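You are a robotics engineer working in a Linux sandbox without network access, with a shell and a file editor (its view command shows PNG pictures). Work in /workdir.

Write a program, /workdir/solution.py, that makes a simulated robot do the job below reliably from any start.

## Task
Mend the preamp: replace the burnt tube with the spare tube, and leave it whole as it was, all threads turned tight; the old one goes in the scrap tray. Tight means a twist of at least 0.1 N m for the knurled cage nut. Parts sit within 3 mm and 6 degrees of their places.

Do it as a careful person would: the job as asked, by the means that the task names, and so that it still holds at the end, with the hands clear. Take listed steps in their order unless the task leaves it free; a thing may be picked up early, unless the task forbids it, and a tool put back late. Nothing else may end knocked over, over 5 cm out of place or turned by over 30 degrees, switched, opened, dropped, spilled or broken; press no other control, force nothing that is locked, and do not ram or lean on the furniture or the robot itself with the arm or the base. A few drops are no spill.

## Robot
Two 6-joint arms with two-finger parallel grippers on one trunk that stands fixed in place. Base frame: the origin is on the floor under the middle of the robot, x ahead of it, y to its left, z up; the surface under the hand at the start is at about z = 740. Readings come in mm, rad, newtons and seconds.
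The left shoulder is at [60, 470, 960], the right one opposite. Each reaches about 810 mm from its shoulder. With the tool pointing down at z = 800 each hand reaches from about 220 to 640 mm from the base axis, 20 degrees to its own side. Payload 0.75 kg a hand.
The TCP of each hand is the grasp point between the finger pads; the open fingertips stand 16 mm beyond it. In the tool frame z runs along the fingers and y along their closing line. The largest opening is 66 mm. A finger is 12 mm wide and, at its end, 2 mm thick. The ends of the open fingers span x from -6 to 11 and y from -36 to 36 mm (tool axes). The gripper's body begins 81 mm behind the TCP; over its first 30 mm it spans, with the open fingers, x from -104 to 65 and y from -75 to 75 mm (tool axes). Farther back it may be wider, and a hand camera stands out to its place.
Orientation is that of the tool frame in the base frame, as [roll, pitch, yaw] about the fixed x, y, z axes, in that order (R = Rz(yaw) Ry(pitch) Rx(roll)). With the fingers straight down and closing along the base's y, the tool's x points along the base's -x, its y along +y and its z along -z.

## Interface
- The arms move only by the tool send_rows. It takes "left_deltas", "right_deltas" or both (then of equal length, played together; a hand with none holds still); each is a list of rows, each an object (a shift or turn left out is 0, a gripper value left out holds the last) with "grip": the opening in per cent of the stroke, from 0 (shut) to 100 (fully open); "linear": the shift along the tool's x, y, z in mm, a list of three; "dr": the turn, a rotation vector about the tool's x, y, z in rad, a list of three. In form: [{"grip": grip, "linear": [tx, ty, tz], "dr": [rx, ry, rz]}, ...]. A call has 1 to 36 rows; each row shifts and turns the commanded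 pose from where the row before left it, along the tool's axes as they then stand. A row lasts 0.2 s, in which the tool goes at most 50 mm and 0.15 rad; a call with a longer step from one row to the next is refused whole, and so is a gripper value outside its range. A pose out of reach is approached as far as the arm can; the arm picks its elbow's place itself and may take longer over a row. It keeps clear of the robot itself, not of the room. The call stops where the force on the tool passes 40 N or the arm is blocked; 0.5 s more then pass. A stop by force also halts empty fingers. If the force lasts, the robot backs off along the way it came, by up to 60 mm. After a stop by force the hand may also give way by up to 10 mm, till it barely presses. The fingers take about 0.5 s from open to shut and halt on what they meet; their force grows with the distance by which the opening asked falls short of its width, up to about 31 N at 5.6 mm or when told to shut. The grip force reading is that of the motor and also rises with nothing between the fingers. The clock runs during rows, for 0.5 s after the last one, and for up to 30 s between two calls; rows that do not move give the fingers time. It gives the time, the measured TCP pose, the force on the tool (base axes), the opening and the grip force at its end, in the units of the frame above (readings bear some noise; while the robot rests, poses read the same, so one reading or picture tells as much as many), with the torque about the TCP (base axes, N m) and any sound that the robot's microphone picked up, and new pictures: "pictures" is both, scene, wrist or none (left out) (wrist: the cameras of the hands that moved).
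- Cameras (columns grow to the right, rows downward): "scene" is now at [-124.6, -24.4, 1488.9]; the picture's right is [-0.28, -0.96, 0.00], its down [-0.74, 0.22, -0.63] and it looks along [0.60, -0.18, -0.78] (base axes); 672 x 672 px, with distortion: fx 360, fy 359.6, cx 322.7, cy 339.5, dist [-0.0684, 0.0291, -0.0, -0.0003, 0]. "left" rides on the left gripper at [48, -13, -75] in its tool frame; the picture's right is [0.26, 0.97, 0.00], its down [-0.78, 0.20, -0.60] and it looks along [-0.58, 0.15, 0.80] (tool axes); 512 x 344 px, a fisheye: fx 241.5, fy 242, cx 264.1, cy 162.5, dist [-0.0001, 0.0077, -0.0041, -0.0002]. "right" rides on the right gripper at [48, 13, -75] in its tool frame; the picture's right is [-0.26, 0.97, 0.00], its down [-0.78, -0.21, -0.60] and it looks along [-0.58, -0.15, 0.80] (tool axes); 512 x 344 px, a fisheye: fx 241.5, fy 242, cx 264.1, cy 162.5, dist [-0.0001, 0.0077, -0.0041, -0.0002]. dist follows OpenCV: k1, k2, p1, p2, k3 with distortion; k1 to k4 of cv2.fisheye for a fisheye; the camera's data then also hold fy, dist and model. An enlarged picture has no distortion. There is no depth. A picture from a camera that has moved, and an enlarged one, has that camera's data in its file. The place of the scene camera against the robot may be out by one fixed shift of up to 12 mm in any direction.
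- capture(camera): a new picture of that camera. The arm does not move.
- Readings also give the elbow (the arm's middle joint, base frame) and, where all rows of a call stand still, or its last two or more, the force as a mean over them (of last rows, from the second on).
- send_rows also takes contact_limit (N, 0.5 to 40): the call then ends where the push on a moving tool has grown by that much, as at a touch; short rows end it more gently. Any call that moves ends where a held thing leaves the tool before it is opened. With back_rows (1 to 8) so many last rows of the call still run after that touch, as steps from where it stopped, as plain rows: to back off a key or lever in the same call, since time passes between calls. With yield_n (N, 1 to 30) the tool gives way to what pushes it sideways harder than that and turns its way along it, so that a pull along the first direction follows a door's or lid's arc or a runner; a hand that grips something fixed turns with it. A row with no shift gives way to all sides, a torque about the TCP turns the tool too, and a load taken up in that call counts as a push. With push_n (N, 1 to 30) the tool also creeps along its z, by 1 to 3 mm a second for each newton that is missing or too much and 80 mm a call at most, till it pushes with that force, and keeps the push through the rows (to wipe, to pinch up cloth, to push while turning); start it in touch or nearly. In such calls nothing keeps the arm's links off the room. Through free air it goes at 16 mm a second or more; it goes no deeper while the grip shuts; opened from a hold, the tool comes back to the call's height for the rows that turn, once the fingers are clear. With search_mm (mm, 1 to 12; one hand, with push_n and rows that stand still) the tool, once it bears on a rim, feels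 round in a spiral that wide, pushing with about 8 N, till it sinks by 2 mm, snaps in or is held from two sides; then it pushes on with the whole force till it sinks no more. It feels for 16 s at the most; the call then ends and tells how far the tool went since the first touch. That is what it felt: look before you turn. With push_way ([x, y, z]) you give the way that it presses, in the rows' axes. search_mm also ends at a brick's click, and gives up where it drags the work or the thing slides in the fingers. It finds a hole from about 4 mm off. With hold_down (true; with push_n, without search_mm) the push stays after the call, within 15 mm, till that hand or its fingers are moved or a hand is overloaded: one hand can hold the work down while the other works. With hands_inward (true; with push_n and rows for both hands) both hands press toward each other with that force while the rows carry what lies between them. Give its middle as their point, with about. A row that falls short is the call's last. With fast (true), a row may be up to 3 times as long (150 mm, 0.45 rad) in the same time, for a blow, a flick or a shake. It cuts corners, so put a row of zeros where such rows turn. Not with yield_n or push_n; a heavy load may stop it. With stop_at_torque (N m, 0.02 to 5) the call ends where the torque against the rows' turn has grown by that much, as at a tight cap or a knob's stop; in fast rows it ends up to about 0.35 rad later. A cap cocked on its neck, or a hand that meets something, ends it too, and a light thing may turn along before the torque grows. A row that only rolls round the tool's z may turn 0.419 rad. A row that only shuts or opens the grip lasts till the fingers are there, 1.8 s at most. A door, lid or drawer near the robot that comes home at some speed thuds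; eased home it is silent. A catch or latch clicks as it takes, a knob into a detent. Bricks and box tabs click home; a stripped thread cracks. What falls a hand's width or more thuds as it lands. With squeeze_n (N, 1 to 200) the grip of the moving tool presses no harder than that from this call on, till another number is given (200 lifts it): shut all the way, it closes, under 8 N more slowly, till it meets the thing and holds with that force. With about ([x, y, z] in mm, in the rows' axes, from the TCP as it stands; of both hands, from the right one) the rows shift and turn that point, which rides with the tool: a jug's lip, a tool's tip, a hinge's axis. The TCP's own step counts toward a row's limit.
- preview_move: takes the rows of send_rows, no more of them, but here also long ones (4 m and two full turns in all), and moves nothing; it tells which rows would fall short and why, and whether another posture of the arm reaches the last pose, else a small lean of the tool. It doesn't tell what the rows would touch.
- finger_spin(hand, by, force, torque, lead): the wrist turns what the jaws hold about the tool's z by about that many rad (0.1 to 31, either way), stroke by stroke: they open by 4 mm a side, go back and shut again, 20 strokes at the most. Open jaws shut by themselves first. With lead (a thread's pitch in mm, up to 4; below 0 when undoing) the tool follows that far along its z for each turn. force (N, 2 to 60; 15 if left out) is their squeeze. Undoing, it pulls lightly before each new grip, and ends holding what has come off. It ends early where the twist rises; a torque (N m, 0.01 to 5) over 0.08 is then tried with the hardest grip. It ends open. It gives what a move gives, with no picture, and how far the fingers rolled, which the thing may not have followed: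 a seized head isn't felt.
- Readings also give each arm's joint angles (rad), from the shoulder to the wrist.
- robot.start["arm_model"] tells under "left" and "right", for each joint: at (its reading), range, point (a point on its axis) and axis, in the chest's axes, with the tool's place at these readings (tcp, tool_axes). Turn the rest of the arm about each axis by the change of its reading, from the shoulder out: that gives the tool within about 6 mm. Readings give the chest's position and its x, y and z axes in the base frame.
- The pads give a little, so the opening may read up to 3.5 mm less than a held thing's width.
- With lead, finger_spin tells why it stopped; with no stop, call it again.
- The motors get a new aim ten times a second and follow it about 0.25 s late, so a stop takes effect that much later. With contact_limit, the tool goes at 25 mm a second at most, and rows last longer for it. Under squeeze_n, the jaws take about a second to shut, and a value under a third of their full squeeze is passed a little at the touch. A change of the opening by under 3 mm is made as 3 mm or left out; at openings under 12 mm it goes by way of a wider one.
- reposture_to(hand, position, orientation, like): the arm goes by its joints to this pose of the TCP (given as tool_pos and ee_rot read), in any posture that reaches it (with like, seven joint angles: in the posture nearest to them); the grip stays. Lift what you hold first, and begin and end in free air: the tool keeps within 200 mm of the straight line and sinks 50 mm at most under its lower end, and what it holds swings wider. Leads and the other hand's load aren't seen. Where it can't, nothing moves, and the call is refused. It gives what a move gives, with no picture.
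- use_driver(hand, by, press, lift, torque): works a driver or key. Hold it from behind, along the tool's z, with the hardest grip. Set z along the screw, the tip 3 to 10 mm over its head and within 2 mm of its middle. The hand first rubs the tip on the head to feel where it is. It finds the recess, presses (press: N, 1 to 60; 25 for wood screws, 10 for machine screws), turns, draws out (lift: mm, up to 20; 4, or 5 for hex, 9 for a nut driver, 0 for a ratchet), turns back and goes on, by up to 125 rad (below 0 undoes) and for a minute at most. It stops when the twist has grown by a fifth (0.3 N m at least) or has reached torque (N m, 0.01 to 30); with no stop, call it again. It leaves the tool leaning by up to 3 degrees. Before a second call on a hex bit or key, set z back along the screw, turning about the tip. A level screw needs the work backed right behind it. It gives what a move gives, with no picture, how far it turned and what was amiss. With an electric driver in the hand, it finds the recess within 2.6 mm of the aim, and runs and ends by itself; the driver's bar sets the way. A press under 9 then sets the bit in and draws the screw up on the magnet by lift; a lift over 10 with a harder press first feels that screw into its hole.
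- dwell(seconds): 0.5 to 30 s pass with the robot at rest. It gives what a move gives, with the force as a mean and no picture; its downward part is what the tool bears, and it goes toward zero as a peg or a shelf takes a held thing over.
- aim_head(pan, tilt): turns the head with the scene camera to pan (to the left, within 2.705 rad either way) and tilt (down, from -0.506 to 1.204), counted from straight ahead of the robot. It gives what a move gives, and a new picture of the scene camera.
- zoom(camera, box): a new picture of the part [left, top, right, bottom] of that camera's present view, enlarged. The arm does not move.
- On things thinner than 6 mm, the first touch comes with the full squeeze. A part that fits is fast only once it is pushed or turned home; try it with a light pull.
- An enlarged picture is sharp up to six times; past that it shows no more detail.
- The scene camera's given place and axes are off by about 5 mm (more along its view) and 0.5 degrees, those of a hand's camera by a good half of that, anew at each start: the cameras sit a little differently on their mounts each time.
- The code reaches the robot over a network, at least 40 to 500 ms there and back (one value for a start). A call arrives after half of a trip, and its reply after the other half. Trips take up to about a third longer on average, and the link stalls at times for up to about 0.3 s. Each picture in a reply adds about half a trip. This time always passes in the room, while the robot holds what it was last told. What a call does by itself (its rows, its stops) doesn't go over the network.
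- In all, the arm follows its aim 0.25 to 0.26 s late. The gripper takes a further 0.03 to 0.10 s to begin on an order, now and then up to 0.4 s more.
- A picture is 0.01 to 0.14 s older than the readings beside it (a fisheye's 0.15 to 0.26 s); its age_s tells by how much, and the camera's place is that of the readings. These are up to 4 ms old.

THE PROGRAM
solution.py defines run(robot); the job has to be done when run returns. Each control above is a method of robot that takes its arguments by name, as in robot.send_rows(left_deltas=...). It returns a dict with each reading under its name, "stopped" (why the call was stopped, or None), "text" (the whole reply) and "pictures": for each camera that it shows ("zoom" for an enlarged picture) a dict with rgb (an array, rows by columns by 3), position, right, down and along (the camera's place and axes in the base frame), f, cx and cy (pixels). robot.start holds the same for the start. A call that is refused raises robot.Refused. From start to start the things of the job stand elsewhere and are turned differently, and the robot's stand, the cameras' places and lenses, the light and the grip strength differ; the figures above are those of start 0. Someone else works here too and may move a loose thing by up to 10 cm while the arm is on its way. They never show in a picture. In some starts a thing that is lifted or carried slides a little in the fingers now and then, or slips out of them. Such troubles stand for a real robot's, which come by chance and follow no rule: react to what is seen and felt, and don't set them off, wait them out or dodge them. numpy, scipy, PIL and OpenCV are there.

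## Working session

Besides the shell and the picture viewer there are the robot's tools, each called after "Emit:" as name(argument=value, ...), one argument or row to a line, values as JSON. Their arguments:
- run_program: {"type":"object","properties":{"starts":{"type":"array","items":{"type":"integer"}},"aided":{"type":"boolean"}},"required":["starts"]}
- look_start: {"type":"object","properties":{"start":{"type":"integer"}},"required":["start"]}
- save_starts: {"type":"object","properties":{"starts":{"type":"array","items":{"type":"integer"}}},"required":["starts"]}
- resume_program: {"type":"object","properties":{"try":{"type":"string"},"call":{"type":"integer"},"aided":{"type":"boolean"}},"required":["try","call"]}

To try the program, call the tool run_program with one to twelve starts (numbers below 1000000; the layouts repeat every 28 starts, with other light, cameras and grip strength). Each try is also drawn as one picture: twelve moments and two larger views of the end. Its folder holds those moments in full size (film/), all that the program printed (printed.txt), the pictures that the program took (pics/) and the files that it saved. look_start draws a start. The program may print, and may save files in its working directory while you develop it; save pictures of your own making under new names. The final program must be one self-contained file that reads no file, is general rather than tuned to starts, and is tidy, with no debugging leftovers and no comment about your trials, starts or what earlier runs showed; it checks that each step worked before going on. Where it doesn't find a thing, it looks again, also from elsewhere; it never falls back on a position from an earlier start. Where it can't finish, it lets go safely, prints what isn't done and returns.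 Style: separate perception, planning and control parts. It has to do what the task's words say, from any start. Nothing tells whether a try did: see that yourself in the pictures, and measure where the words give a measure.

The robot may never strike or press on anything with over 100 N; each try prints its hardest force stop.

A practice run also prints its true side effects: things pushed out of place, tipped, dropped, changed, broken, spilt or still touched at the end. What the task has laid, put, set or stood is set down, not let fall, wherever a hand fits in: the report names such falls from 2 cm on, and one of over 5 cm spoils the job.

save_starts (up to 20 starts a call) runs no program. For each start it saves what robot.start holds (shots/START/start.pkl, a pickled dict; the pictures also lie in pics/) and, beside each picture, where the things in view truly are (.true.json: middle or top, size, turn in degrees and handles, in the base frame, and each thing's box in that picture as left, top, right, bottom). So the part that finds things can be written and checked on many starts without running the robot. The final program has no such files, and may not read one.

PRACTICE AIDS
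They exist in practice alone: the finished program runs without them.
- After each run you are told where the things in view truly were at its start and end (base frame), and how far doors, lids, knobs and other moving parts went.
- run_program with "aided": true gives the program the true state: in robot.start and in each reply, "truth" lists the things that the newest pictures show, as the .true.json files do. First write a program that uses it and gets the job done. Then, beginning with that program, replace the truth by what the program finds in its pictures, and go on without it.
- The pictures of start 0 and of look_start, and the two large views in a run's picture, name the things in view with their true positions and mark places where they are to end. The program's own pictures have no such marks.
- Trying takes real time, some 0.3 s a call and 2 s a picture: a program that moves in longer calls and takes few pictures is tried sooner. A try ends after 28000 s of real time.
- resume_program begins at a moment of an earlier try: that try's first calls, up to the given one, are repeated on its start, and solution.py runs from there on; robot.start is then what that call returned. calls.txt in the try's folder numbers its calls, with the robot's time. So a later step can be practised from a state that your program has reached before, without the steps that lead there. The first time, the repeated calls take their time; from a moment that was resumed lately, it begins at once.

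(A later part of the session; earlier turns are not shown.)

Emit:
run_program(
  starts=[0,1,2,5,6,7],
  aided=true,
)

```text
start 0: the program ran to its end; ended at 656 s after 443 calls; force stops 0; side effects: none; picture: runs/033_start0/film.png
truly, at the start (base frame, mm): clamp bar middle [357.0, -40.0, 868.0], turned -90.0 degrees; tube cage middle [357.0, -40.0, 841.0], turned -90.0 degrees; left tube middle [357.0, 7.0, 830.0], turned -90.0 degrees; spare tube middle [206.0, 57.0, 754.0], turned 8.0 degrees; right tube middle [357.0, -87.0, 830.0], turned -90.0 degrees; knurled cage nut middle [357.0, 48.0, 881.0], turned -90.0 degrees; knurled cage nut middle [357.0, -128.0, 881.0], turned -90.0 degrees; burnt tube middle [357.0, -40.0, 830.0], turned -90.0 degrees; scrap tray top [463.0, -255.0, 744.0], turned -96.0 degrees; tube preamp middle [395.0, -40.0, 811.0], turned -90.0 degrees; scrap tray middle [463.0, -255.0, 753.0], turned -96.0 degrees; tube stand middle [429.0, 227.0, 749.0], turned -117.0 degrees
truly, at the end (base frame, mm): clamp bar middle [602.0, -340.0, 744.0], turned -120.0 degrees; tube cage middle [390.0, 460.0, 790.0], turned -180.0 degrees; left tube middle [357.0, 7.0, 830.0], turned -90.0 degrees; spare tube middle [206.0, 57.0, 754.0], turned 8.0 degrees; right tube middle [357.0, -87.0, 830.0], turned -90.0 degrees; knurled cage nut middle [331.0, 167.0, 746.0], turned -137.0 degrees; knurled cage nut middle [328.0, -252.0, 746.0], turned 83.0 degrees; burnt tube middle [466.0, -253.0, 758.0], turned -13.0 degrees; scrap tray top [463.0, -255.0, 744.0], turned -96.0 degrees; purple t-shirt middle [392.0, 634.0, 766.0], its own corners (two of the hem, then the upper outer ends) [[410.0, 626.0, 741.0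], [376.0, 685.0, 741.0], [354.0, 721.0, 745.0], [458.0, 561.0, 741.0]], the middle of its top edge [392.0, 749.0, 741.0], 24% lying open
[-0.  -0.   2.4]
  #402 t599 search spare tube False 
  #404 t605 go right [ 250. -550. 1080.] miss [ 0.9 -2.9 -1.3] [0.2 0.2 0. ] q [-0.35 -0.44  1.94 -0.03  1.68 -0.37]
  #405 t608 go left [368. 195. 975.] miss [3.4 1.  0.4] [ 0.5 -0.7 -0.2] q [ 0.68  0.24  1.53  0.09  1.4  -0.07]
   fit#408 search n=53 s=0.25 [ 0.7 -3.8  0. ] [0. 0. 2.]
   fit#409 search n=53 s=0.29 [-0.6 -4.1  0. ] [0.  0.  1.8]
   fit#410 search n=53 s=0.31 [ 0.6 -1.4 -0. ] [0.  0.  4.5]
  #410 t610 search spare tube False 
  #412 t616 go left [363.  19. 967.] miss [-0.  -0.4  2.7] [-0.4  0.  -0. ] q [0.83 0.47 1.28 0.39 1.1  2.33]
   fit#415 search n=44 s=0.07 [-3.9  2.4  0. ] [-0.  -0.  -4.1]
   fit#416 search n=46 s=0.07 [-4.2  1.   0. ] [-0.  -0.  -2.9]
   fit#417 search n=46 s=0.06 [-3.1  2.8  0. ] [-0. -0. -4.]
   fit#418 search n=52 s=0.05 [-3.   1.7  0. ] [-0.  -0.  -1.8]
  #418 t617 search spare tube False 
  #420 t623 go left [269. 387. 967.] miss [-3.8  0.1 -2.2] [ 0.5  0.6 -0. ] q [ 0.23 -0.04  2.    0.18  1.64  0.24]
   fit#423 search n=97 s=0.09 [ 1.4 -1.1 -0. ] [ 0.   0.  -2.1]
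  #423 t624 search spare tube False 
  #425 t628 go left [417. 431. 967.] miss [2.2 0.7 4.1] [ 0.  -0.5  0.4] q [-0.07  0.3   1.55  0.36  1.66  0.71]
   fit#428 search n=93 s=0.04 [0.4 0.7 0. ] [-0.  -0.   3.1]
   fit#429 search n=109 s=0.05 [-0.1 -4.3 -0. ] [-0.   0.   0.1]
   fit#430 search n=96 s=0.13 [ 2.6  0.3 -0. ] [-0.  -0.   4.9]
   fit#431 search n=119 s=0.09 [-2.   1.3 -0. ] [-0.   0.  -4.5]
  #431 t629 search spare tube False 
  #433 t634 go left [ 250.  550. 1080.] miss [-1.5  1.1 -1.9] [-0.2  0.2 -0.3] q [-0.39 -0.44  1.93  0.07  1.68 -0.35]
  #434 t637 go right [ 210. -188.  965.] miss [1.  1.9 1.5] [-0.4 -0.4  0.2] q [ 1.14  0.2   1.71 -0.2   1.67 -0.43]
   fit#437 search n=61 s=0.13 [ 1.5  2.8 -0. ] [ 0.   0.  -4.8]
  #437 t638 search spare tube False 
  #439 t643 go right [ 250. -550. 1080.] miss [-1.  -1.3 -1.7] [ 0.1  0.2 -0.1] q [-0.35 -0.43  1.93 -0.02  1.68 -0.38]
  #440 t649 go left [491. 143. 967.] miss [ 0.7 -0.6  3.4] [ 0.1 -0.5  0.2] q [ 0.71  0.48  1.27 -0.25  1.11 -2.3 ]
  #442 t650 search spare tube False 
Setback while trying to fit the spare tube: the spare tube was not found.
===== leave
CHECKPOINT 442 call 442 t 650.0
  #443 t656 go left [ 250.  550. 1080.] miss [ 1.3  1.9 -2. ] [-0.2  0.7  0.2] q [-0.39 -0.45  1.94  0.07  1.68 -0.36]
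LEFT ['fit the spare tube', 'fit the clamp bar', 'fit the cage', 'screw the left nut tight', 'screw the right nut tight'] t 656.1

start 1: the program ran to its end; ended at 1063 s after 612 calls; force stops 1, the hardest at 40 N; side effects: none; picture: runs/033_start1/film.png
truly, at the start (base frame, mm): clamp bar middle [407.0, 60.0, 868.0], turned -90.0 degrees; tube cage middle [407.0, 60.0, 841.0], turned -90.0 degrees; left tube middle [407.0, 107.0, 830.0], turned -90.0 degrees; spare tube middle [347.0, 368.0, 754.0], turned -138.0 degrees; right tube middle [407.0, 13.0, 830.0], turned -90.0 degrees; knurled cage nut middle [407.0, 148.0, 881.0], turned -90.0 degrees; knurled cage nut middle [407.0, -28.0, 881.0], turned -90.0 degrees; burnt tube middle [407.0, 60.0, 830.0], turned -90.0 degrees; scrap tray top [455.0, -174.0, 744.0], turned -77.0 degrees; tube stand middle [418.0, 239.0, 749.0], turned -53.0 degrees; tube preamp middle [445.0, 60.0, 811.0], turned -90.0 degrees; scrap tray middle [455.0, -174.0, 753.0], turned -77.0 degrees; preamp leaflet middle [717.0, 111.0, 873.0], turned -71.0 degrees
truly, at the end (base frame, mm): clamp bar middle [407.0, 60.0, 868.0], turned -90.0 degrees; tube cage middle [406.0, 61.0, 841.0], turned -90.0 degrees; left tube middle [407.0, 107.0, 830.0], turned -90.0 degrees; spare tube middle [407.0, 60.0, 830.0], turned 156.0 degrees; right tube middle [407.0, 13.0, 830.0], turned -90.0 degrees; knurled cage nut middle [407.0, 148.0, 881.0], turned -26.0 degrees; knurled cage nut middle [407.0, -28.0, 881.0], turned 113.0 degrees; burnt tube middle [449.0, -171.0, 758.0], turned -165.0 degrees; scrap tray top [455.0, -174.0, 744.0], turned -77.0 degrees; purple t-shirt middle [442.0, 734.0,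 766.0], its own corners (two of the hem, then the upper outer ends) [[460.0, 726.0, 741.0], [426.0, 785.0, 741.0], [404.0, 821.0, 745.0], [508.0, 661.0, 741.0]], the middle of its top edge [442.0, 849.0, 741.0], 24% lying open
.7 sq 32.5 pos [404.95 -18.56 891.5 ]
  #574 t1005 wind -0.17 T 0.072 open 18.7 sq 32.2 pos [405.31 -18.57 891.38]
  #575 t1006 wind -0.37 T 0.043 open 18.7 sq 33.1 pos [405.49 -18.94 891.57]
  #576 t1008 wind -0.57 T 0.084 open 18.7 sq 32.8 pos [405.81 -19.27 891.42]
  #577 t1009 wind -0.77 T 0.054 open 18.7 sq 32.6 pos [405.81 -19.59 891.37]
  #578 t1010 wind -0.97 T 0.091 open 18.7 sq 32.7 pos [405.79 -19.9  891.27]
  #579 t1012 wind -1.17 T 0.065 open 18.7 sq 32.5 pos [405.79 -20.18 891.23]
  #580 t1013 wind -1.37 T 0.082 open 18.7 sq 32.9 pos [405.76 -20.27 891.34]
  #581 t1014 wind -1.57 T 0.052 open 18.7 sq 33.0 pos [405.61 -20.56 891.19]
  #582 t1016 wind -1.77 T 0.050 open 18.7 sq 33.1 pos [405.32 -20.71 891.21]
  #583 t1017 wind -1.97 T 0.024 open 18.7 sq 32.6 pos [405.17 -21.08 891.21]
  #584 t1018 wind -2.17 T 0.051 open 18.7 sq 33.4 pos [404.9  -21.14 891.21]
  #585 t1020 wind -2.37 T 0.056 open 18.7 sq 33.0 pos [404.49 -21.32 891.23]
  #586 t1021 wind -2.57 T 0.037 open 18.7 sq 33.1 pos [404.1  -21.23 891.11]
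  #587 t1022 wind -2.77 T 0.074 open 18.7 sq 32.8 pos [403.83 -21.21 891.11]
  #588 t1027 roll 5.57 -> 2.78 open 28.6 T 0.06 pos [405.09 -22.55 890.01]
  #591 t1030 settle [0.5 0.5 0.5] [-0.2 -0.1 -0. ]
  #592 t1031 clasp open 18.4 sq 33.1 [right nut: est-true [-1.1  0.8 -1. ] tilt 0.0/0 yaw -0.4/172.0 true [407.0, -28.0, 882.0]]
  #593 t1033 wind 2.61 T 0.038 open 18.4 sq 33.0 pos [402.42 -20.5  891.17]
  #594 t1034 wind 2.41 T 0.073 open 18.4 sq 33.1 pos [401.99 -20.37 891.23]
  #595 t1035 wind 2.21 T 0.072 open 18.2 sq 32.8 pos [401.93 -19.84 891.33]
  #596 t1037 wind 2.01 T 0.180 open 18.2 sq 32.9 pos [401.56 -19.25 891.27]
  #597 t1038 wind 1.81 T 0.205 open 18.2 sq 33.2 pos [401.56 -18.73 891.06]
  #598 t1040 roll 1.00 -> 2.80 open 29.2 T -0.01 pos [400.53 -19.51 890.63]
  #605 t1048 settle [ 0.  -0.1  0.5] [-0.9  0.6  0. ]
  #606 t1049 clasp open 18.7 sq 32.7 [right nut: est-true [-1.1  0.8  0. ] tilt 0.0/0 yaw -0.4/121.0 true [407.0, -28.0, 881.0]]
  #607 t1051 wind 2.71 T 0.311 open 18.7 sq 33.2 pos [404.15 -19.67 891.63]
  #608 t1052 wind 2.59 T 0.255 open 18.7 sq 33.0 pos [404.5  -19.53 891.65]
  #609 t1053 wind 2.47 T 0.136 open 18.5 sq 32.8 pos [404.13 -19.78 891.61]
  #611 t1056 glide True miss [-0.3 -0.3 -0.4] [-0.   0.  -0.1] F [-4.5 -5.7 -7.4]
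===== leave
CHECKPOINT 611 call 611 t 1056.5
  #612 t1063 go right [ 250. -550. 1080.] miss [3.  0.3 0.2] [-0.2  0.2  0.1] q [-0.46 -0.5   1.99  0.05  1.63 -0.45]
LEFT [] t 1063.0

start 2: the program ran to its end; ended at 352 s after 231 calls; force stops 0; side effects: none; picture: runs/033_start2/film.png
truly, at the start (base frame, mm): clamp bar middle [457.0, 60.0, 868.0], turned -90.0 degrees; tube cage middle [457.0, 60.0, 841.0], turned -90.0 degrees; left tube middle [457.0, 107.0, 830.0], turned -90.0 degrees; spare tube middle [441.0, 367.0, 754.0], turned 161.0 degrees; right tube middle [457.0, 13.0, 830.0], turned -90.0 degrees; knurled cage nut middle [457.0, 148.0, 881.0], turned -90.0 degrees; knurled cage nut middle [457.0, -28.0, 881.0], turned -90.0 degrees; burnt tube middle [457.0, 60.0, 830.0], turned -90.0 degrees; scrap tray top [490.0, -153.0, 744.0], turned -123.0 degrees; tube stand middle [424.0, 235.0, 749.0], turned -60.0 degrees; scrap tray middle [490.0, -153.0, 753.0], turned -123.0 degrees; tube preamp middle [495.0, 60.0, 811.0], turned -90.0 degrees
truly, at the end (base frame, mm): clamp bar middle [451.0, 68.0, 868.0], turned -94.0 degrees; tube cage middle [452.0, 70.0, 847.0], turned -95.0 degrees; left tube middle [454.0, 115.0, 830.0], turned -94.0 degrees; spare tube middle [441.0, 367.0, 754.0], turned 161.0 degrees; right tube middle [447.0, 21.0, 830.0], turned -94.0 degrees; knurled cage nut middle [326.0, 69.0, 746.0], turned -170.0 degrees; knurled cage nut middle [444.0, -20.0, 886.0], turned 61.0 degrees; burnt tube middle [451.0, 68.0, 830.0], turned -94.0 degrees; scrap tray top [490.0, -153.0, 744.0], turned -123.0 degrees; purple t-shirt middle [492.0, 734.0, 766.0], its own corners (two of the hem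, then the upper outer ends) [[510.0, 726.0, 741.0], [476.0, 785.0, 741.0], [454.0, 821.0, 745.0], [558.0, 661.0, 741.0]], the middle of its top edge [492.0, 849.0, 741.0], 24% lying open
 it was.
===== recover
CHECKPOINT 204 call 204 t 316.5
  #205 t321 go left [ 250.  550. 1080.] miss [ 1.8  0.5 -0.8] [ 0.1  0.3 -0.2] q [-0.33 -0.48  1.96 -0.03  1.7  -0.38]
   fit#209 find_preamp n=954 s=0.45 [-2.6 -2.2 -0. ] [ 0.  -0.   1.5]
  #209 t324 find_preamp True [449.37  76.83 740.  ] yaw -4.47 offset [-1.72  8.53  0.  ] fix [-3.8  7.3  9.6] [-0.6 -0.3  0. ]
===== remove clamp bar
CHECKPOINT 209 call 209 t 323.5
  #210 t324 search cage False 
   fit#211 search n=49 s=0.10 [ 5.5 -3.5  0. ] [-0.  0. -0.]
   fit#212 search n=51 s=0.10 [ 2.4 -3.5  0. ] [ 0. -0.  0.]
   fit#213 search n=50 s=0.08 [ 5.2 -0.   0. ] [-0.  0. -0.]
  #213 t324 search right nut False 
  #213 t324 plan_carry clamp bar l 1.2: [450.  82. 879.] lean 20 az 86 camup e1.2 r0.3 -> [290. 249. 756.] lean 20 az -90 camup e2.0 r-0.3
  #215 t331 go left [450.  82. 934.] miss [ 2.8 -0.1  5. ] [-0.2 -0.3  0.4] q [0.7  0.63 1.1  0.27 1.26 2.05]
   fit#217 register n=399 s=0.22 [-14.   -0.7   0.4] [-0.1  0.4  0.3]
Setback while trying to take the clamp bar off: the preamp is not where it was.
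===== recover
CHECKPOINT 217 call 217 t 332.1
  #218 t337 go left [ 250.  550. 1080.] miss [-0.6  0.9 -0.7] [-0.1  0.4 -0.1] q [-0.32 -0.47  1.96 -0.04  1.69 -0.37]
   fit#222 find_preamp n=954 s=0.45 [-2.5 -2.1  0. ] [-0.   0.   1.5]
  #222 t339 find_preamp True [449.36  76.82 740.  ] yaw -4.47 offset [-1.72  8.53  0.  ] fix [-4.   7.2  9.5] [-0.5 -0.3  0. ]
===== remove clamp bar
CHECKPOINT 222 call 222 t 339.1
  #223 t339 search cage False 
   fit#224 search n=49 s=0.08 [ 4.3 -0.9  0. ] [ 0. -0.  0.]
   fit#225 search n=51 s=0.15 [ 6.3 -5.5  0. ] [-0. -0.  0.]
   fit#226 search n=50 s=0.09 [ 3.2 -4.7  0. ] [-0.  0.  0.]
  #226 t339 search right nut False 
  #226 t339 plan_carry clamp bar l 1.2: [450.  82. 879.] lean 20 az 86 camup e1.2 r0.3 -> [290. 249. 756.] lean 20 az -90 camup e2.0 r-0.3
  #228 t347 go left [450.  82. 934.] miss [-0.1 -1.3  4.2] [ 0.  -0.3  0.2] q [0.69 0.63 1.1  0.27 1.26 2.05]
   fit#230 register n=317 s=0.12 [-15.9  -3.    0.1] [-0.   0.2  1.7]
Setback while trying to take the clamp bar off: the preamp is not where it was.
===== leave
CHECKPOINT 230 call 230 t 347.7
  #231 t352 go left [ 250.  550. 1080.] miss [ 0.9  1.2 -0.6] [ 0.   0.4 -0.3] q [-0.32 -0.48  1.96 -0.03  1.7  -0.37]
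LEFT ['take the clamp bar off', 'lay the burnt tube in the scrap tray', 'fit the spare tube', 'fit the clamp bar', 'fit the cage', 'screw the left nut tight', 'screw the right nut tight'] t 352.5

start 5: the program ran to its end; ended at 1035 s after 657 calls; force stops 0; side effects: pa nut1 on the floor; picture: runs/033_start5/film.png
truly, at the start (base frame, mm): clamp bar middle [407.0, 60.0, 868.0], turned -90.0 degrees; tube cage middle [407.0, 60.0, 841.0], turned -90.0 degrees; left tube middle [407.0, 107.0, 830.0], turned -90.0 degrees; spare tube middle [298.0, 188.0, 754.0], turned -137.0 degrees; right tube middle [407.0, 13.0, 830.0], turned -90.0 degrees; knurled cage nut middle [407.0, 148.0, 881.0], turned -90.0 degrees; knurled cage nut middle [407.0, -28.0, 881.0], turned -90.0 degrees; burnt tube middle [407.0, 60.0, 830.0], turned -90.0 degrees; scrap tray top [410.0, -167.0, 744.0], turned -86.0 degrees; scrap tray middle [410.0, -167.0, 753.0], turned -86.0 degrees; tube preamp middle [445.0, 60.0, 811.0], turned -90.0 degrees; tube stand middle [421.0, 244.0, 749.0], turned -77.0 degrees; preamp leaflet middle [678.0, 165.0, 873.0], turned -91.0 degrees
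truly, at the end (base frame, mm): clamp bar middle [407.0, 60.0, 868.0], turned -90.0 degrees; tube cage middle [406.0, 60.0, 841.0], turned -90.0 degrees; left tube middle [407.0, 107.0, 830.0], turned -90.0 degrees; spare tube middle [407.0, 60.0, 830.0], turned 153.0 degrees; right tube middle [407.0, 13.0, 830.0], turned -90.0 degrees; knurled cage nut middle [407.0, 148.0, 881.0], turned -1.0 degrees; burnt tube middle [403.0, -163.0, 758.0], turned -174.0 degrees; scrap tray top [410.0, -167.0, 744.0], turned -86.0 degrees; purple t-shirt middle [442.0, 734.0, 766.0], its own corners (two of the hem, then the upper outer ends) [[460.0, 726.0, 741.0], [426.0, 785.0, 741.0], [404.0, 821.0, 745.0], [508.0, 661.0, 741.0]], the middle of its top edge [442.0, 849.0, 741.0], 24% lying open
.2  0.6 -0.1] q [-0.34 -0.5   1.97 -0.01  1.66 -0.41]
   fit#613 find_preamp n=993 s=0.74 [-0.1 -2.9  0. ] [-0.   0.  -0.1]
  #613 t974 find_preamp True [403.91  65.13 740.  ] yaw -0.07 offset [-3.6   5.18  0.  ] fix [-7.  -3.6  9.6] [ 0.3 -0.5 -0. ]
===== fasten right nut
CHECKPOINT 613 call 613 t 974.2
   fit#615 search n=57 s=0.15 [ 5.9 -3.4  0. ] [0. 0. 0.]
   fit#616 search n=56 s=0.08 [-3.5  4.8 -0. ] [-0. -0. -0.]
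   fit#617 search n=56 s=0.02 [ 3.3 -3.9  0. ] [-0.  0. -0.]
  #617 t974 search right nut False 
  #619 t983 go right [ 549. -335.  969.] miss [ 0.8 -0.7  0.5] [-0.  -0.1  0.1] q [0.12 0.51 1.2  0.39 1.41 1.52]
  #621 t984 search right nut False 
  #623 t988 go right [ 425. -321.  969.] miss [-1.3  0.8 -1.4] [-0.   0.3  0.2] q [0.22 0.32 1.51 0.31 1.58 0.85]
   fit#626 search n=47 s=0.02 [-3.5 -0.9  0. ] [ 0. -0.  0.]
  #626 t989 search right nut False 
  #628 t995 go right [ 478. -148.  944.] miss [1.1 2.1 2.6] [-0.  -0.4 -0.1] q [ 0.64  0.37  1.53  0.05  0.84 -0.31]
  #630 t996 search right nut False 
  #632 t999 go right [368. -78. 979.] miss [0.3 0.7 1. ] [-0.3  0.1 -0.2] q [ 0.91  0.51  1.11 -0.06  1.53  0.02]
   fit#635 search n=0 s=0.00 [0. 0. 0.] [0. 0. 0.]
  #635 t1000 search right nut False 
  #637 t1004 go right [ 261. -215.  969.] miss [-2.4 -4.8 -2.6] [-0.3  0.1  0.1] q [ 0.89  0.24  1.63 -0.02  1.72 -0.01]
   fit#640 search n=0 s=0.00 [0. 0. 0.] [0. 0. 0.]
   fit#641 search n=54 s=0.04 [-1.3 -7.6  0. ] [-0. -0. -0.]
  #641 t1005 search right nut False 
  #643 t1009 go right [188. -78. 979.] miss [3.5 3.5 1.3] [ 0.3 -0.4 -0.1] q [ 1.26  0.2   1.6  -0.05  1.37  0.37]
  #645 t1010 search right nut False 
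  #647 t1016 go right [ 250. -550. 1080.] miss [ 0.1 -0.8 -0. ] [ 0.5  0.2 -0.2] q [-0.36 -0.48  1.97 -0.07  1.66 -0.47]
  #648 t1022 go left [487. 147. 957.] miss [ 1.7 -3.1  1.2] [ 0.2 -0.5 -0. ] q [ 0.75  0.44  1.36 -0.33  1.04 -2.34]
  #650 t1024 search right nut False 
  #652 t1027 go left [337.  99. 957.] miss [-1.3  1.5  0.3] [-0.  -0.2  0.1] q [ 1.1   0.5   1.26 -0.42  1.53 -1.29]
   fit#655 search n=51 s=0.27 [-6.3  0.1  0. ] [ 0. -0. -0.]
   fit#656 search n=51 s=0.25 [-6.4  4.2  0. ] [ 0.  0. -0.]
  #656 t1028 search right nut False 
Setback while trying to screw the right nut tight: the right nut was not found.
===== leave
CHECKPOINT 656 call 656 t 1028.5
  #657 t1035 go left [ 250.  550. 1080.] miss [ 1.7  1.7 -0.6] [ 0.1  0.7 -0.2] q [-0.36 -0.5   1.98  0.    1.66 -0.43]
LEFT ['screw the right nut tight'] t 1034.7

start 6: the program ran to its end; ended at 1260 s after 719 calls; force stops 0; side effects: none; picture: runs/033_start6/film.png
truly, at the start (base frame, mm): clamp bar middle [457.0, -40.0, 868.0], turned -90.0 degrees; tube cage middle [457.0, -40.0, 841.0], turned -90.0 degrees; left tube middle [457.0, 7.0, 830.0], turned -90.0 degrees; spare tube middle [301.0, -60.0, 754.0], turned -73.0 degrees; right tube middle [457.0, -87.0, 830.0], turned -90.0 degrees; knurled cage nut middle [457.0, 48.0, 881.0], turned -90.0 degrees; knurled cage nut middle [457.0, -128.0, 881.0], turned -90.0 degrees; burnt tube middle [457.0, -40.0, 830.0], turned -90.0 degrees; scrap tray top [430.0, -237.0, 744.0], turned -85.0 degrees; scrap tray middle [430.0, -237.0, 753.0], turned -85.0 degrees; tube stand middle [430.0, 232.0, 749.0], turned -105.0 degrees; tube preamp middle [495.0, -40.0, 811.0], turned -90.0 degrees
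truly, at the end (base frame, mm): clamp bar middle [454.0, -37.0, 868.0], turned -91.0 degrees; tube cage middle [455.0, -36.0, 841.0], turned -90.0 degrees; left tube middle [454.0, 11.0, 830.0], turned -90.0 degrees; spare tube middle [454.0, -36.0, 830.0], turned 161.0 degrees; right tube middle [454.0, -83.0, 830.0], turned -90.0 degrees; knurled cage nut middle [455.0, 52.0, 881.0], turned -54.0 degrees; knurled cage nut middle [454.0, -124.0, 881.0], turned 53.0 degrees; burnt tube middle [438.0, -232.0, 758.0], turned -1.0 degrees; scrap tray top [430.0, -237.0, 744.0], turned -85.0 degrees; purple t-shirt middle [492.0, 634.0, 766.0], its own corners (two of the hem, then the upper outer ends) [[510.0, 627.0, 741.0], [476.0, 685.0, 741.0], [454.0, 721.0, 745.0], [558.0, 561.0, 741.0]], the middle of its top edge [491.0, 749.0, 741.0], 24% lying open
0, 883.0]]
  #691 t1204 roll -5.60 -> -2.78 open 18.3 T -0.06 pos [ 457.6  -131.11  892.79]
  #692 t1209 roll 5.58 -> 2.80 open 29.3 T 0.01 pos [ 457.54 -131.21  892.81]
  #692 t1209 settle [-0.1 -0.3 -0.1] [ 0.  -0.2  0.2]
  #693 t1210 clasp open 18.5 sq 31.3 [right nut: est-true [ 1.9 -3.1 -0.5] tilt 0.0/0 yaw -0.8/-81.0 true [454.0, -123.0, 883.0]]
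  #694 t1215 roll -5.60 -> -2.79 open 18.3 T -0.09 pos [ 457.95 -130.61  892.26]
  #695 t1219 roll 5.59 -> 2.79 open 29.4 T -0.01 pos [ 458.17 -131.61  892.74]
  #695 t1219 settle [-0.7 -0.  -0.4] [-0.3 -0.3  0.9]
  #696 t1220 clasp open 18.8 sq 30.8 [right nut: est-true [ 1.9 -2.1 -0.3] tilt 0.0/0 yaw -0.8/-43.0 true [454.0, -124.0, 882.0]]
  #697 t1223 roll -2.12 -> 0.69 open 18.6 T -0.09 pos [ 456.73 -129.69  892.86]
  #698 t1225 wind 0.48 T 0.002 open 18.6 sq 31.3 pos [ 456.89 -129.62  892.66]
  #699 t1226 wind 0.28 T 0.100 open 18.6 sq 31.1 pos [ 457.01 -129.45  892.71]
  #700 t1228 wind 0.08 T 0.056 open 18.6 sq 30.9 pos [ 456.99 -129.33  892.66]
  #701 t1229 wind -0.12 T 0.030 open 18.6 sq 30.7 pos [ 457.08 -129.29  892.51]
  #702 t1231 wind -0.32 T 0.103 open 18.6 sq 30.9 pos [ 457.11 -129.24  892.63]
  #703 t1232 wind -0.52 T 0.096 open 18.6 sq 30.8 pos [ 457.27 -129.24  892.63]
  #704 t1234 wind -0.72 T 0.010 open 18.6 sq 31.2 pos [ 457.55 -129.24  892.53]
  #705 t1235 wind -0.91 T 0.099 open 18.6 sq 30.6 pos [ 457.58 -129.22  892.54]
  #706 t1237 wind -1.11 T 0.049 open 18.6 sq 30.6 pos [ 457.69 -129.22  892.55]
  #707 t1238 wind -1.31 T 0.122 open 18.6 sq 31.6 pos [ 457.81 -129.35  892.55]
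  #708 t1240 wind -1.51 T 0.123 open 18.6 sq 30.9 pos [ 458.01 -129.46  892.6 ]
  #709 t1241 wind -1.71 T 0.252 open 18.6 sq 30.9 pos [ 458.08 -129.51  892.68]
  #710 t1243 roll 1.00 -> -0.71 open 28.6 T -0.03 pos [ 457.66 -129.6   892.9 ]
  #712 t1246 settle [-0.2  0.   0.5] [-0.2 -0.2  0. ]
  #713 t1247 clasp open 18.8 sq 31.2 [right nut: est-true [ 1.9 -2.1  0. ] tilt 0.0/0 yaw -0.8/57.0 true [454.0, -124.0, 881.0]]
  #714 t1249 wind -0.82 T 0.034 open 18.5 sq 30.9 pos [ 458.33 -129.67  892.08]
  #715 t1250 wind -0.93 T 0.109 open 18.1 sq 30.6 pos [ 458.21 -129.74  892.04]
  #716 t1252 wind -1.04 T 0.209 open 18.1 sq 31.0 pos [ 458.   -129.69  892.1 ]
  #718 t1255 glide True miss [0.5 1.4 0.8] [ 0.  -0.  -0.1] F [-0.6 -0.6 -7.8]
===== leave
CHECKPOINT 718 call 718 t 1254.9
  #719 t1259 go right [ 250. -550. 1080.] miss [-1.7  1.1 -3.1] [-0.   0.2 -0.1] q [-0.34 -0.5   1.97 -0.09  1.67 -0.42]
LEFT [] t 1259.4

start 7: the program ran to its end; ended at 819 s after 528 calls; force stops 0; side effects: none; picture: runs/033_start7/film.png
truly, at the start (base frame, mm): clamp bar middle [407.0, 10.0, 868.0], turned -90.0 degrees; tube cage middle [407.0, 10.0, 841.0], turned -90.0 degrees; left tube middle [407.0, 57.0, 830.0], turned -90.0 degrees; spare tube middle [325.0, 94.0, 754.0], turned 169.0 degrees; right tube middle [407.0, -37.0, 830.0], turned -90.0 degrees; knurled cage nut middle [407.0, 98.0, 881.0], turned -90.0 degrees; knurled cage nut middle [407.0, -78.0, 881.0], turned -90.0 degrees; burnt tube middle [407.0, 10.0, 830.0], turned -90.0 degrees; scrap tray top [412.0, -220.0, 744.0], turned -93.0 degrees; tube preamp middle [445.0, 10.0, 811.0], turned -90.0 degrees; tube stand middle [348.0, 245.0, 749.0], turned -67.0 degrees; scrap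 tray middle [412.0, -220.0, 753.0], turned -93.0 degrees; preamp leaflet middle [693.0, 41.0, 873.0], turned -100.0 degrees
truly, at the end (base frame, mm): clamp bar middle [406.0, 11.0, 868.0], turned -90.0 degrees; tube cage middle [407.0, 9.0, 841.0], turned -90.0 degrees; left tube middle [407.0, 57.0, 830.0], turned -90.0 degrees; spare tube middle [407.0, 10.0, 830.0], turned 155.0 degrees; right tube middle [407.0, -37.0, 830.0], turned -90.0 degrees; knurled cage nut middle [407.0, 98.0, 881.0], turned -25.0 degrees; knurled cage nut middle [407.0, -78.0, 881.0], turned -43.0 degrees; burnt tube middle [417.0, -203.0, 758.0], turned 5.0 degrees; scrap tray top [412.0, -220.0, 744.0], turned -93.0 degrees; purple t-shirt middle [442.0, 684.0, 766.0], its own corners (two of the hem, then the upper outer ends) [[460.0, 676.0, 741.0], [426.0, 735.0, 741.0], [404.0, 771.0, 745.0], [508.0, 611.0, 741.0]], the middle of its top edge [442.0, 799.0, 741.0], 24% lying open
p open 18.5 sq 27.9 [right nut: est-true [ 0.5 -0.3  0.4] tilt 0.0/0 yaw 0.3/143.0 true [407.0, -78.0, 883.0]]
  #492 t766 roll -5.60 -> -2.79 open 18.5 T -0.02 pos [403.43 -81.76 892.31]
  #493 t770 roll 5.59 -> 2.79 open 29.4 T -0.02 pos [403.8  -82.66 892.11]
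  #495 t771 settle [0.3 0.  0.4] [ 0.2 -0.3  0.1]
  #496 t772 clasp open 18.7 sq 27.9 [right nut: est-true [ 0.5 -0.3 -0.5] tilt 0.0/0 yaw 0.3/-179.0 true [407.0, -78.0, 883.0]]
  #497 t776 roll -5.60 -> -2.79 open 18.7 T 0.01 pos [403.13 -82.18 891.82]
  #498 t780 roll 5.59 -> 2.79 open 28.6 T -0.02 pos [403.11 -82.91 891.3 ]
  #502 t784 settle [-0.3  0.2  0.3] [-0.4  0.5  0. ]
  #503 t785 clasp open 18.7 sq 27.8 [right nut: est-true [ 0.5 -0.3 -0.3] tilt 0.0/0 yaw 0.3/-139.0 true [407.0, -78.0, 882.0]]
  #504 t788 roll -2.11 -> 0.70 open 18.7 T -0.02 pos [402.87 -81.59 891.83]
  #505 t789 wind 0.49 T 0.087 open 18.7 sq 28.1 pos [402.93 -81.55 891.82]
  #506 t790 wind 0.29 T 0.029 open 18.7 sq 28.5 pos [402.86 -81.63 891.84]
  #507 t791 wind 0.10 T 0.037 open 18.7 sq 27.9 pos [403.01 -81.53 891.88]
  #508 t792 wind -0.11 T 0.099 open 18.7 sq 27.9 pos [403.07 -81.42 891.84]
  #509 t793 wind -0.30 T 0.036 open 18.7 sq 28.1 pos [403.17 -81.43 891.84]
  #510 t794 wind -0.50 T 0.073 open 18.7 sq 28.1 pos [403.18 -81.51 891.82]
  #511 t796 wind -0.71 T 0.049 open 18.7 sq 27.7 pos [403.19 -81.41 891.81]
  #512 t797 wind -0.91 T 0.024 open 18.7 sq 28.2 pos [403.23 -81.4  891.85]
  #513 t798 wind -1.10 T 0.110 open 18.7 sq 28.2 pos [403.22 -81.54 891.8 ]
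  #514 t799 wind -1.30 T 0.144 open 18.7 sq 27.9 pos [403.19 -81.59 891.83]
  #515 t800 wind -1.49 T 0.221 open 18.7 sq 27.9 pos [403.3  -81.43 891.81]
  #516 t801 wind -1.69 T 0.247 open 18.7 sq 28.2 pos [403.3  -81.53 891.84]
  #517 t803 roll 1.00 -> -0.70 open 28.9 T -0.01 pos [402.98 -81.78 891.91]
  #521 t807 settle [-0.6 -0.4  0.7] [-0.4  0.2  0.1]
  #522 t808 clasp open 18.7 sq 27.8 [right nut: est-true [ 0.5 -0.3  0. ] tilt 0.0/0 yaw 0.3/-36.0 true [407.0, -78.0, 881.0]]
  #523 t809 wind -0.80 T 0.131 open 18.2 sq 28.2 pos [405.28 -81.44 891.22]
  #524 t810 wind -0.91 T 0.260 open 18.2 sq 27.9 pos [405.15 -81.46 891.2 ]
  #525 t812 wind -1.02 T 0.314 open 18.5 sq 27.6 pos [405.14 -81.86 891.12]
  #527 t814 glide True miss [1.  1.6 1.8] [ 0.3 -0.2  0.3] F [-2.3 -2.7 -8. ]
===== leave
CHECKPOINT 527 call 527 t 814.3
  #528 t818 go right [ 250. -550. 1080.] miss [-0.6 -0.6 -3.7] [ 0.7  0.6 -0.1] q [-0.38 -0.47  1.95  0.05  1.67 -0.38]
LEFT [] t 818.5
```

```bash
cd /workdir; tail -12 mem.log; for s in 0 1 2 5 6 7; do echo "--- $s"; grep -E "=====|Setback|heard|stopped|feel_in|press_home|measure_seat|plan_carry" runs/033_start$s/printed.txt | cut -c1-170 | awk '{print}' | head -70; done > o.txt; awk '/--- 0/,/--- 5/' o.txt | grep -v "===== recover"
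```

```text
16:50:29
Mem:            3984         821        2685          13         711        3163
 16:50:29 up  3:06,  0 users,  load average: 0.14, 0.40, 0.28
16:52:29
Mem:            3984         709        2747          13         760        3274
 16:52:29 up  3:08,  0 users,  load average: 0.18, 0.34, 0.27
16:54:29
Mem:            3984         473        3068          13         675        3510
 16:54:29 up  3:10,  0 users,  load average: 0.04, 0.24, 0.24
16:56:29
Mem:            3984         463        3331          13         422        3521
 16:56:29 up  3:12,  0 users,  load average: 0.03, 0.18, 0.22
--- 0
===== orient
===== remove right nut
===== remove left nut
===== remove cage
  #174 t289 plan_carry cage l 1.7: [346. -33. 890.] lean 30 az 90 camup e1.3 r0.5 -> [386. 463. 839.] lean 30 az -0 camup e1.7 r0.1
===== remove clamp bar
  #195 t324 plan_carry clamp bar r 1.5: [346. -44. 879.] lean 20 az -90 camup e1.5 r0.3 -> [ 587. -345.  756.] lean 20 az -120 camup e1.3 r0.4
===== scrap
  #219 t362 plan_carry tube r 1.2: [348. -45. 851.] lean 30 az -75 camup e1.6 r0.6 -> [ 448. -271.  774.] lean 48 az -96 camdn e1.9 r1.3
   #229 send_rows: None ['heard: pop']
===== fit spare tube
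  #244 t400 plan_carry NONE
  #244 t400 plan_carry spare tube l 13.5: [204.  52. 763.] lean 30 az -8 camdn e1.4 r0.5 -> [326. 318. 765.] lean 13 az 30 camdn e2.1 r0.3
Setback while trying to fit the spare tube: the spare tube is not where it was.
===== fit spare tube
Setback while trying to fit the spare tube: the spare tube was not found.
===== fit spare tube
Setback while trying to fit the spare tube: the spare tube was not found.
===== fit spare tube
Setback while trying to fit the spare tube: the spare tube was not found.
===== leave
--- 1
===== orient
===== remove right nut
===== remove left nut
===== remove cage
  #183 t329 plan_carry cage l 1.8: [405.  74. 891.] lean 20 az 90 camup e1.4 r0.3 -> [617. 607. 840.] lean 20 az -120 camup e1.1 r-0.3
===== remove clamp bar
  #206 t372 plan_carry clamp bar l 1.2: [405.  73. 879.] lean 20 az 90 camup e1.4 r0.3 -> [473. 458. 756.] lean 20 az -60 camup e1.6 r-0.3
===== scrap
  #232 t418 plan_carry tube r 1.4: [403.  62. 851.] lean 30 az -105 camup e1.2 r0.3 -> [ 455. -182.  774.] lean 48 az -78 camdn e1.7 r1.1
   #243 send_rows: None ['heard: pop']
===== fit spare tube
  #258 t464 plan_carry spare tube l 5.3: [335. 387. 761.] lean 34 az 125 camdn e2.6 r1.9 -> [397.  68. 847.] lean 60 az 180 camup e1.7 r-1.4
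  #258 t464 plan_carry spare tube l 7.5: [344. 378. 761.] lean 8 az -40 camup e2.2 r-0.1 -> [318. 674. 761.] lean 7 az -60 camup e2.2 r-0.3
   #278 send_rows: stopped in row 2 (left hand): the force on the tool passed its limit at 40 N (the readings are from after the stop); the commanded pose is now the meas
  #279 t504 plan_carry spare tube l 1.1: [308. 690. 757.] lean 43 az 120 camup e2.0 r0.7 -> [401.  68. 852.] lean 50 az 180 camdn e1.6 r-1.2
   #309 send_rows: None ['heard: snap']
  #310 t555 press_home True [-0.4  0.  -0.7] [-0.1 -0.1 -0. ]
   fit#314 measure_seat n=26 s=0.43 [ 0.3  0.8 -3.3] [-0.3 -0.   0. ]
  #314 t559 measure_seat None [spare tube: est-true [-0.2 -0.1  0.5] tilt 0.0/0 yaw -0.3/156.0 true [407.0, 60.0, 830.0]]
===== fit clamp bar
  #315 t559 plan_carry clamp bar l 0.2: [472. 458. 756.] lean 20 az -60 camup e1.6 r-0.3 -> [405.  73. 879.] lean 20 az 90 camup e1.4 r0.3
  #347 t606 press_home True [ 0.1 -0.1  0.6] [-0.2 -1.1  0.2]
   fit#351 measure_seat n=218 s=0.78 [0.1 0.  1.1] [-0.2 -1.3  0.2]
  #351 t611 measure_seat [0.1 0.  1.1] [-0.2 -1.3  0.2] [clamp bar: est-true [ 0.3 -0.  -0.5] tilt 0.0/0 yaw -0.2/-90.0 true [407.0, 60.0, 868.0]]
===== fit cage
  #352 t611 plan_carry cage l 0.4: [618. 605. 840.] lean 20 az -120 camup e1.1 r-0.3 -> [405.  73. 891.] lean 20 az 90 camup e1.4 r0.3
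  #392 t678 press_home True [-1.   0.7  0.1] [-0.2  0.  -0. ]
   fit#396 measure_seat n=339 s=0.79 [-0.7  0.7 -0. ] [ 0.4  0.5 -0.2]
  #396 t683 measure_seat [-0.7  0.7 -0. ] [ 0.4  0.5 -0.2] [cage: est-true [0.7 0.1 0.2] tilt 0.0/0 yaw -0.3/-90.0 true [407.0, 60.0, 841.0]]
===== fasten left nut
  #397 t683 plan_carry left nut l 0.8: [289. 196. 756.] lean 0 az -180 camdn e2.0 r-0.0 -> [500. 344. 756.] lean 0 az -180 camdn e1.6 r-0.0
===== fasten right nut
  #472 t826 plan_carry right nut r 0.7: [290. -74. 756.] lean 0 az -180 camdn e1.7 r0.0 -> [ 290. -132.  756.] lean 0 az -180 camdn e1.9 r0.0
   #530 send_rows: stopped in row 12 (right hand): the torque grew by the amount asked; the commanded pose is now the measured one []
===== leave
--- 2
===== orient
===== remove right nut
   #95 send_rows: stopped in row 3 (right hand): the held thing left the tool; the commanded pose is now the measured one []
Setback while trying to take the right nut off: the right nut has slipped out of the fingers.
===== remove left nut
===== remove cage
  #167 t265 plan_carry cage l 2.6: [455.  74. 890.] lean 30 az 90 camup e1.3 r0.5 -> [615. 525. 839.] lean 30 az 150 camup e1.5 r0.5
   #177 send_rows: stopped in row 12 (left hand): the held thing left the tool; the commanded pose is now the measured one []
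Setback while trying to take the cage off: the cage has slipped out of the fingers.
===== remove clamp bar
  #187 t292 plan_carry clamp bar l 1.2: [450.  82. 879.] lean 20 az 86 camup e1.2 r0.3 -> [290. 249. 756.] lean 20 az -90 camup e2.0 r-0.3
Setback while trying to take the clamp bar off: the preamp is not where it was.
===== remove clamp bar
  #200 t308 plan_carry clamp bar l 1.2: [450.  82. 879.] lean 20 az 86 camup e1.2 r0.3 -> [290. 249. 756.] lean 20 az -90 camup e2.0 r-0.3
Setback while trying to take the clamp bar off: the preamp is not where it was.
===== remove clamp bar
  #213 t324 plan_carry clamp bar l 1.2: [450.  82. 879.] lean 20 az 86 camup e1.2 r0.3 -> [290. 249. 756.] lean 20 az -90 camup e2.0 r-0.3
Setback while trying to take the clamp bar off: the preamp is not where it was.
===== remove clamp bar
  #226 t339 plan_carry clamp bar l 1.2: [450.  82. 879.] lean 20 az 86 camup e1.2 r0.3 -> [290. 249. 756.] lean 20 az -90 camup e2.0 r-0.3
Setback while trying to take the clamp bar off: the preamp is not where it was.
===== leave
--- 5
```

```bash
cd /workdir && awk '/===== remove right/{f=1} /===== remove left/{f=0} f' runs/033_start2/printed.txt | tail -32 | cut -c1-200; awk '/===== remove cage/{f=1} /===== remove clamp/{f=0} f' runs/033_start2/printed.txt | cut -c1-200; sed -n 93,96p runs/033_start2/calls.txt | cut -c1-400
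```

```text
  #59 t76 roll 5.60 -> 2.79 open 18.5 T 0.00 pos [453.27 -21.06 892.71]
  #60 t80 roll -5.59 -> -2.78 open 28.6 T 0.00 pos [452.28 -22.03 891.31]
  #67 t87 settle [-1.2 -1.  -2.6] [-0.3  0.2  0.1]
  #68 t88 clasp open 18.2 sq 20.9 [right nut: est-true [-0.3  0.  -0.1] tilt 0.0/0 yaw -0.2/-116.0 true [457.0, -28.0, 882.0]]
  #69 t92 roll 5.60 -> 2.79 open 18.5 T 0.05 pos [454.22 -20.34 895.47]
  #70 t96 roll -5.59 -> -2.79 open 29.4 T -0.06 pos [454.97 -20.3  896.18]
  #73 t99 settle [ 0.5  0.3 -0.2] [ 0.6 -0.3  0.4]
  #74 t100 clasp open 18.5 sq 20.9 [right nut: est-true [-0.3  0.  -0.2] tilt 0.0/0 yaw -0.2/-153.0 true [457.0, -28.0, 883.0]]
  #75 t104 roll 5.60 -> 2.79 open 18.5 T -0.02 pos [453.36 -20.68 891.92]
  #76 t107 roll -5.59 -> -2.78 open 28.6 T -0.05 pos [453.68 -20.86 891.69]
  #76 t107 settle [ 0.1 -0.1  1.4] [ 0.8  0.1 -1. ]
  #77 t109 clasp open 18.5 sq 20.9 [right nut: est-true [-0.3  0.  -0.3] tilt 0.0/0 yaw -0.2/172.0 true [457.0, -28.0, 884.0]]
  #78 t112 roll 5.58 -> 2.79 open 18.5 T 0.04 pos [453.58 -20.47 891.23]
  #79 t116 roll -5.59 -> -2.78 open 29.4 T -0.04 pos [453.94 -20.66 892.45]
  #79 t116 settle [-0.2 -0.3  1. ] [ 0.4  0.4 -1.2]
  #80 t117 clasp open 18.5 sq 20.9 [right nut: est-true [-0.3  0.   0.6] tilt 0.0/0 yaw -0.2/135.0 true [457.0, -28.0, 884.0]]
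  #81 t121 roll 5.58 -> 2.79 open 18.5 T -0.02 pos [453.81 -20.26 892.54]
  #82 t125 roll -5.59 -> -2.78 open 29.4 T 0.02 pos [454.45 -20.29 894.41]
  #89 t132 settle [-0.  -0.1  0.7] [-0.5  0.4 -0.1]
  #90 t133 clasp open 18.5 sq 21.4 [right nut: est-true [-0.3  0.   0.4] tilt 0.0/0 yaw -0.2/99.0 true [457.0, -28.0, 885.0]]
  #91 t137 roll 5.60 -> 2.78 open 18.5 T -0.02 pos [453.83 -20.59 893.83]
  #92 t138 press [0. 0. 4.] -> 1.3 open 18.5 F [-18.7 -17.4 -19.8]
  #93 t139 press [0.  0.  5.5] -> 2.6 open 18.5 F [-14.9 -14.9 -20.2]
  #94 t140 press [0.  0.  5.5] -> 6.1 open 18.2 F [-13.  -15.  -17.7]
   #95 send_rows: stopped in row 3 (right hand): the held thing left the tool; the commanded pose is now the measured one []
  #95 t142 press [0.  0.  5.5] -> 19.3 open 0.0 F [9.3 9.8 3.6]
Setback while trying to take the right nut off: the right nut has slipped out of the fingers.
===== recover
CHECKPOINT 096 call 96 t 143.4
  #98 t151 go right [ 250. -550. 1080.] miss [ 0.6 -0.3 -4.4] [ 0.4  0.3 -0.1] q [-0.45 -0.46  1.94  0.06  1.68 -0.46]
   fit#102 find_preamp n=840 s=0.72 [-0.6 -3.6 -0.1] [ 0.1  0.  -0.1]
  #102 t153 find_preamp True [455.36  68.51 740.  ] yaw -0.14 offset [-1.72  8.53  0.  ] fix [-4.3  7.2  9. ] [-0.5 -0.3  0. ]
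===== remove cage
CHECKPOINT 163 call 163 t 264.2
   fit#166 search n=51 s=0.15 [ 5.1 -3.2  0. ] [-0. -0.  0.]
   fit#167 search n=53 s=0.08 [-4.4  5.1 -0. ] [-0. -0.  0.]
  #167 t265 search right nut False 
  #167 t265 plan_carry cage l 2.6: [455.  74. 890.] lean 30 az 90 camup e1.3 r0.5 -> [615. 525. 839.] lean 30 az 150 camup e1.5 r0.5
  #169 t274 go left [455.  74. 945.] miss [-1.7 -2.9  1.1] [-0.3  0.2 -0.1] q [0.66 0.57 1.2  0.43 1.11 2.01]
   fit#171 register n=570 s=0.75 [-1.5  0.7 -0.5] [ 0.3  0.3 -0.3]
  #172 t277 glide True miss [1.  0.4 1.2] [-0.3  0.2  0. ] F [-3.4  2.5  3.8]
   fit#174 register n=462 s=0.75 [-0.5 -0.5 -0. ] [ 0.  -0.  -0.1]
  #175 t280 glide True miss [-0.9 -0.   0.4] [ 0.   0.1 -0.1] F [ 3.  -2.4  5.8]
  #175 t280 settle [-0.9 -0.   0.4] [ 0.   0.1 -0.1]
  #176 t281 clasp open 13.7 sq 21.1 [cage: est-true [-0.3 -0.8  0.2] tilt 0.0/0 yaw -0.3/-90.0 true [457.0, 60.0, 841.0]]
   #177 send_rows: stopped in row 12 (left hand): the held thing left the tool; the commanded pose is now the measured one []
Setback while trying to take the cage off: the cage has slipped out of the fingers.
===== recover
CHECKPOINT 177 call 177 t 284.0
  #179 t290 go left [ 250.  550. 1080.] miss [ 1.7  0.7 -3.7] [0.2 0.6 0.7] q [-0.33 -0.48  1.95 -0.03  1.7  -0.4 ]
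   fit#183 find_preamp n=954 s=0.45 [-2.6 -2.2 -0.1] [ 0.  -0.   1.5]
  #183 t292 find_preamp True [449.29  76.83 740.  ] yaw -4.47 offset [-1.72  8.53  0.  ] fix [-4.1  7.3  9.3] [-0.5 -0.3  0. ]
93 139.0 s send_rows
94 140.2 s send_rows
95 142.2 s send_rows
96 143.4 s send_rows
```

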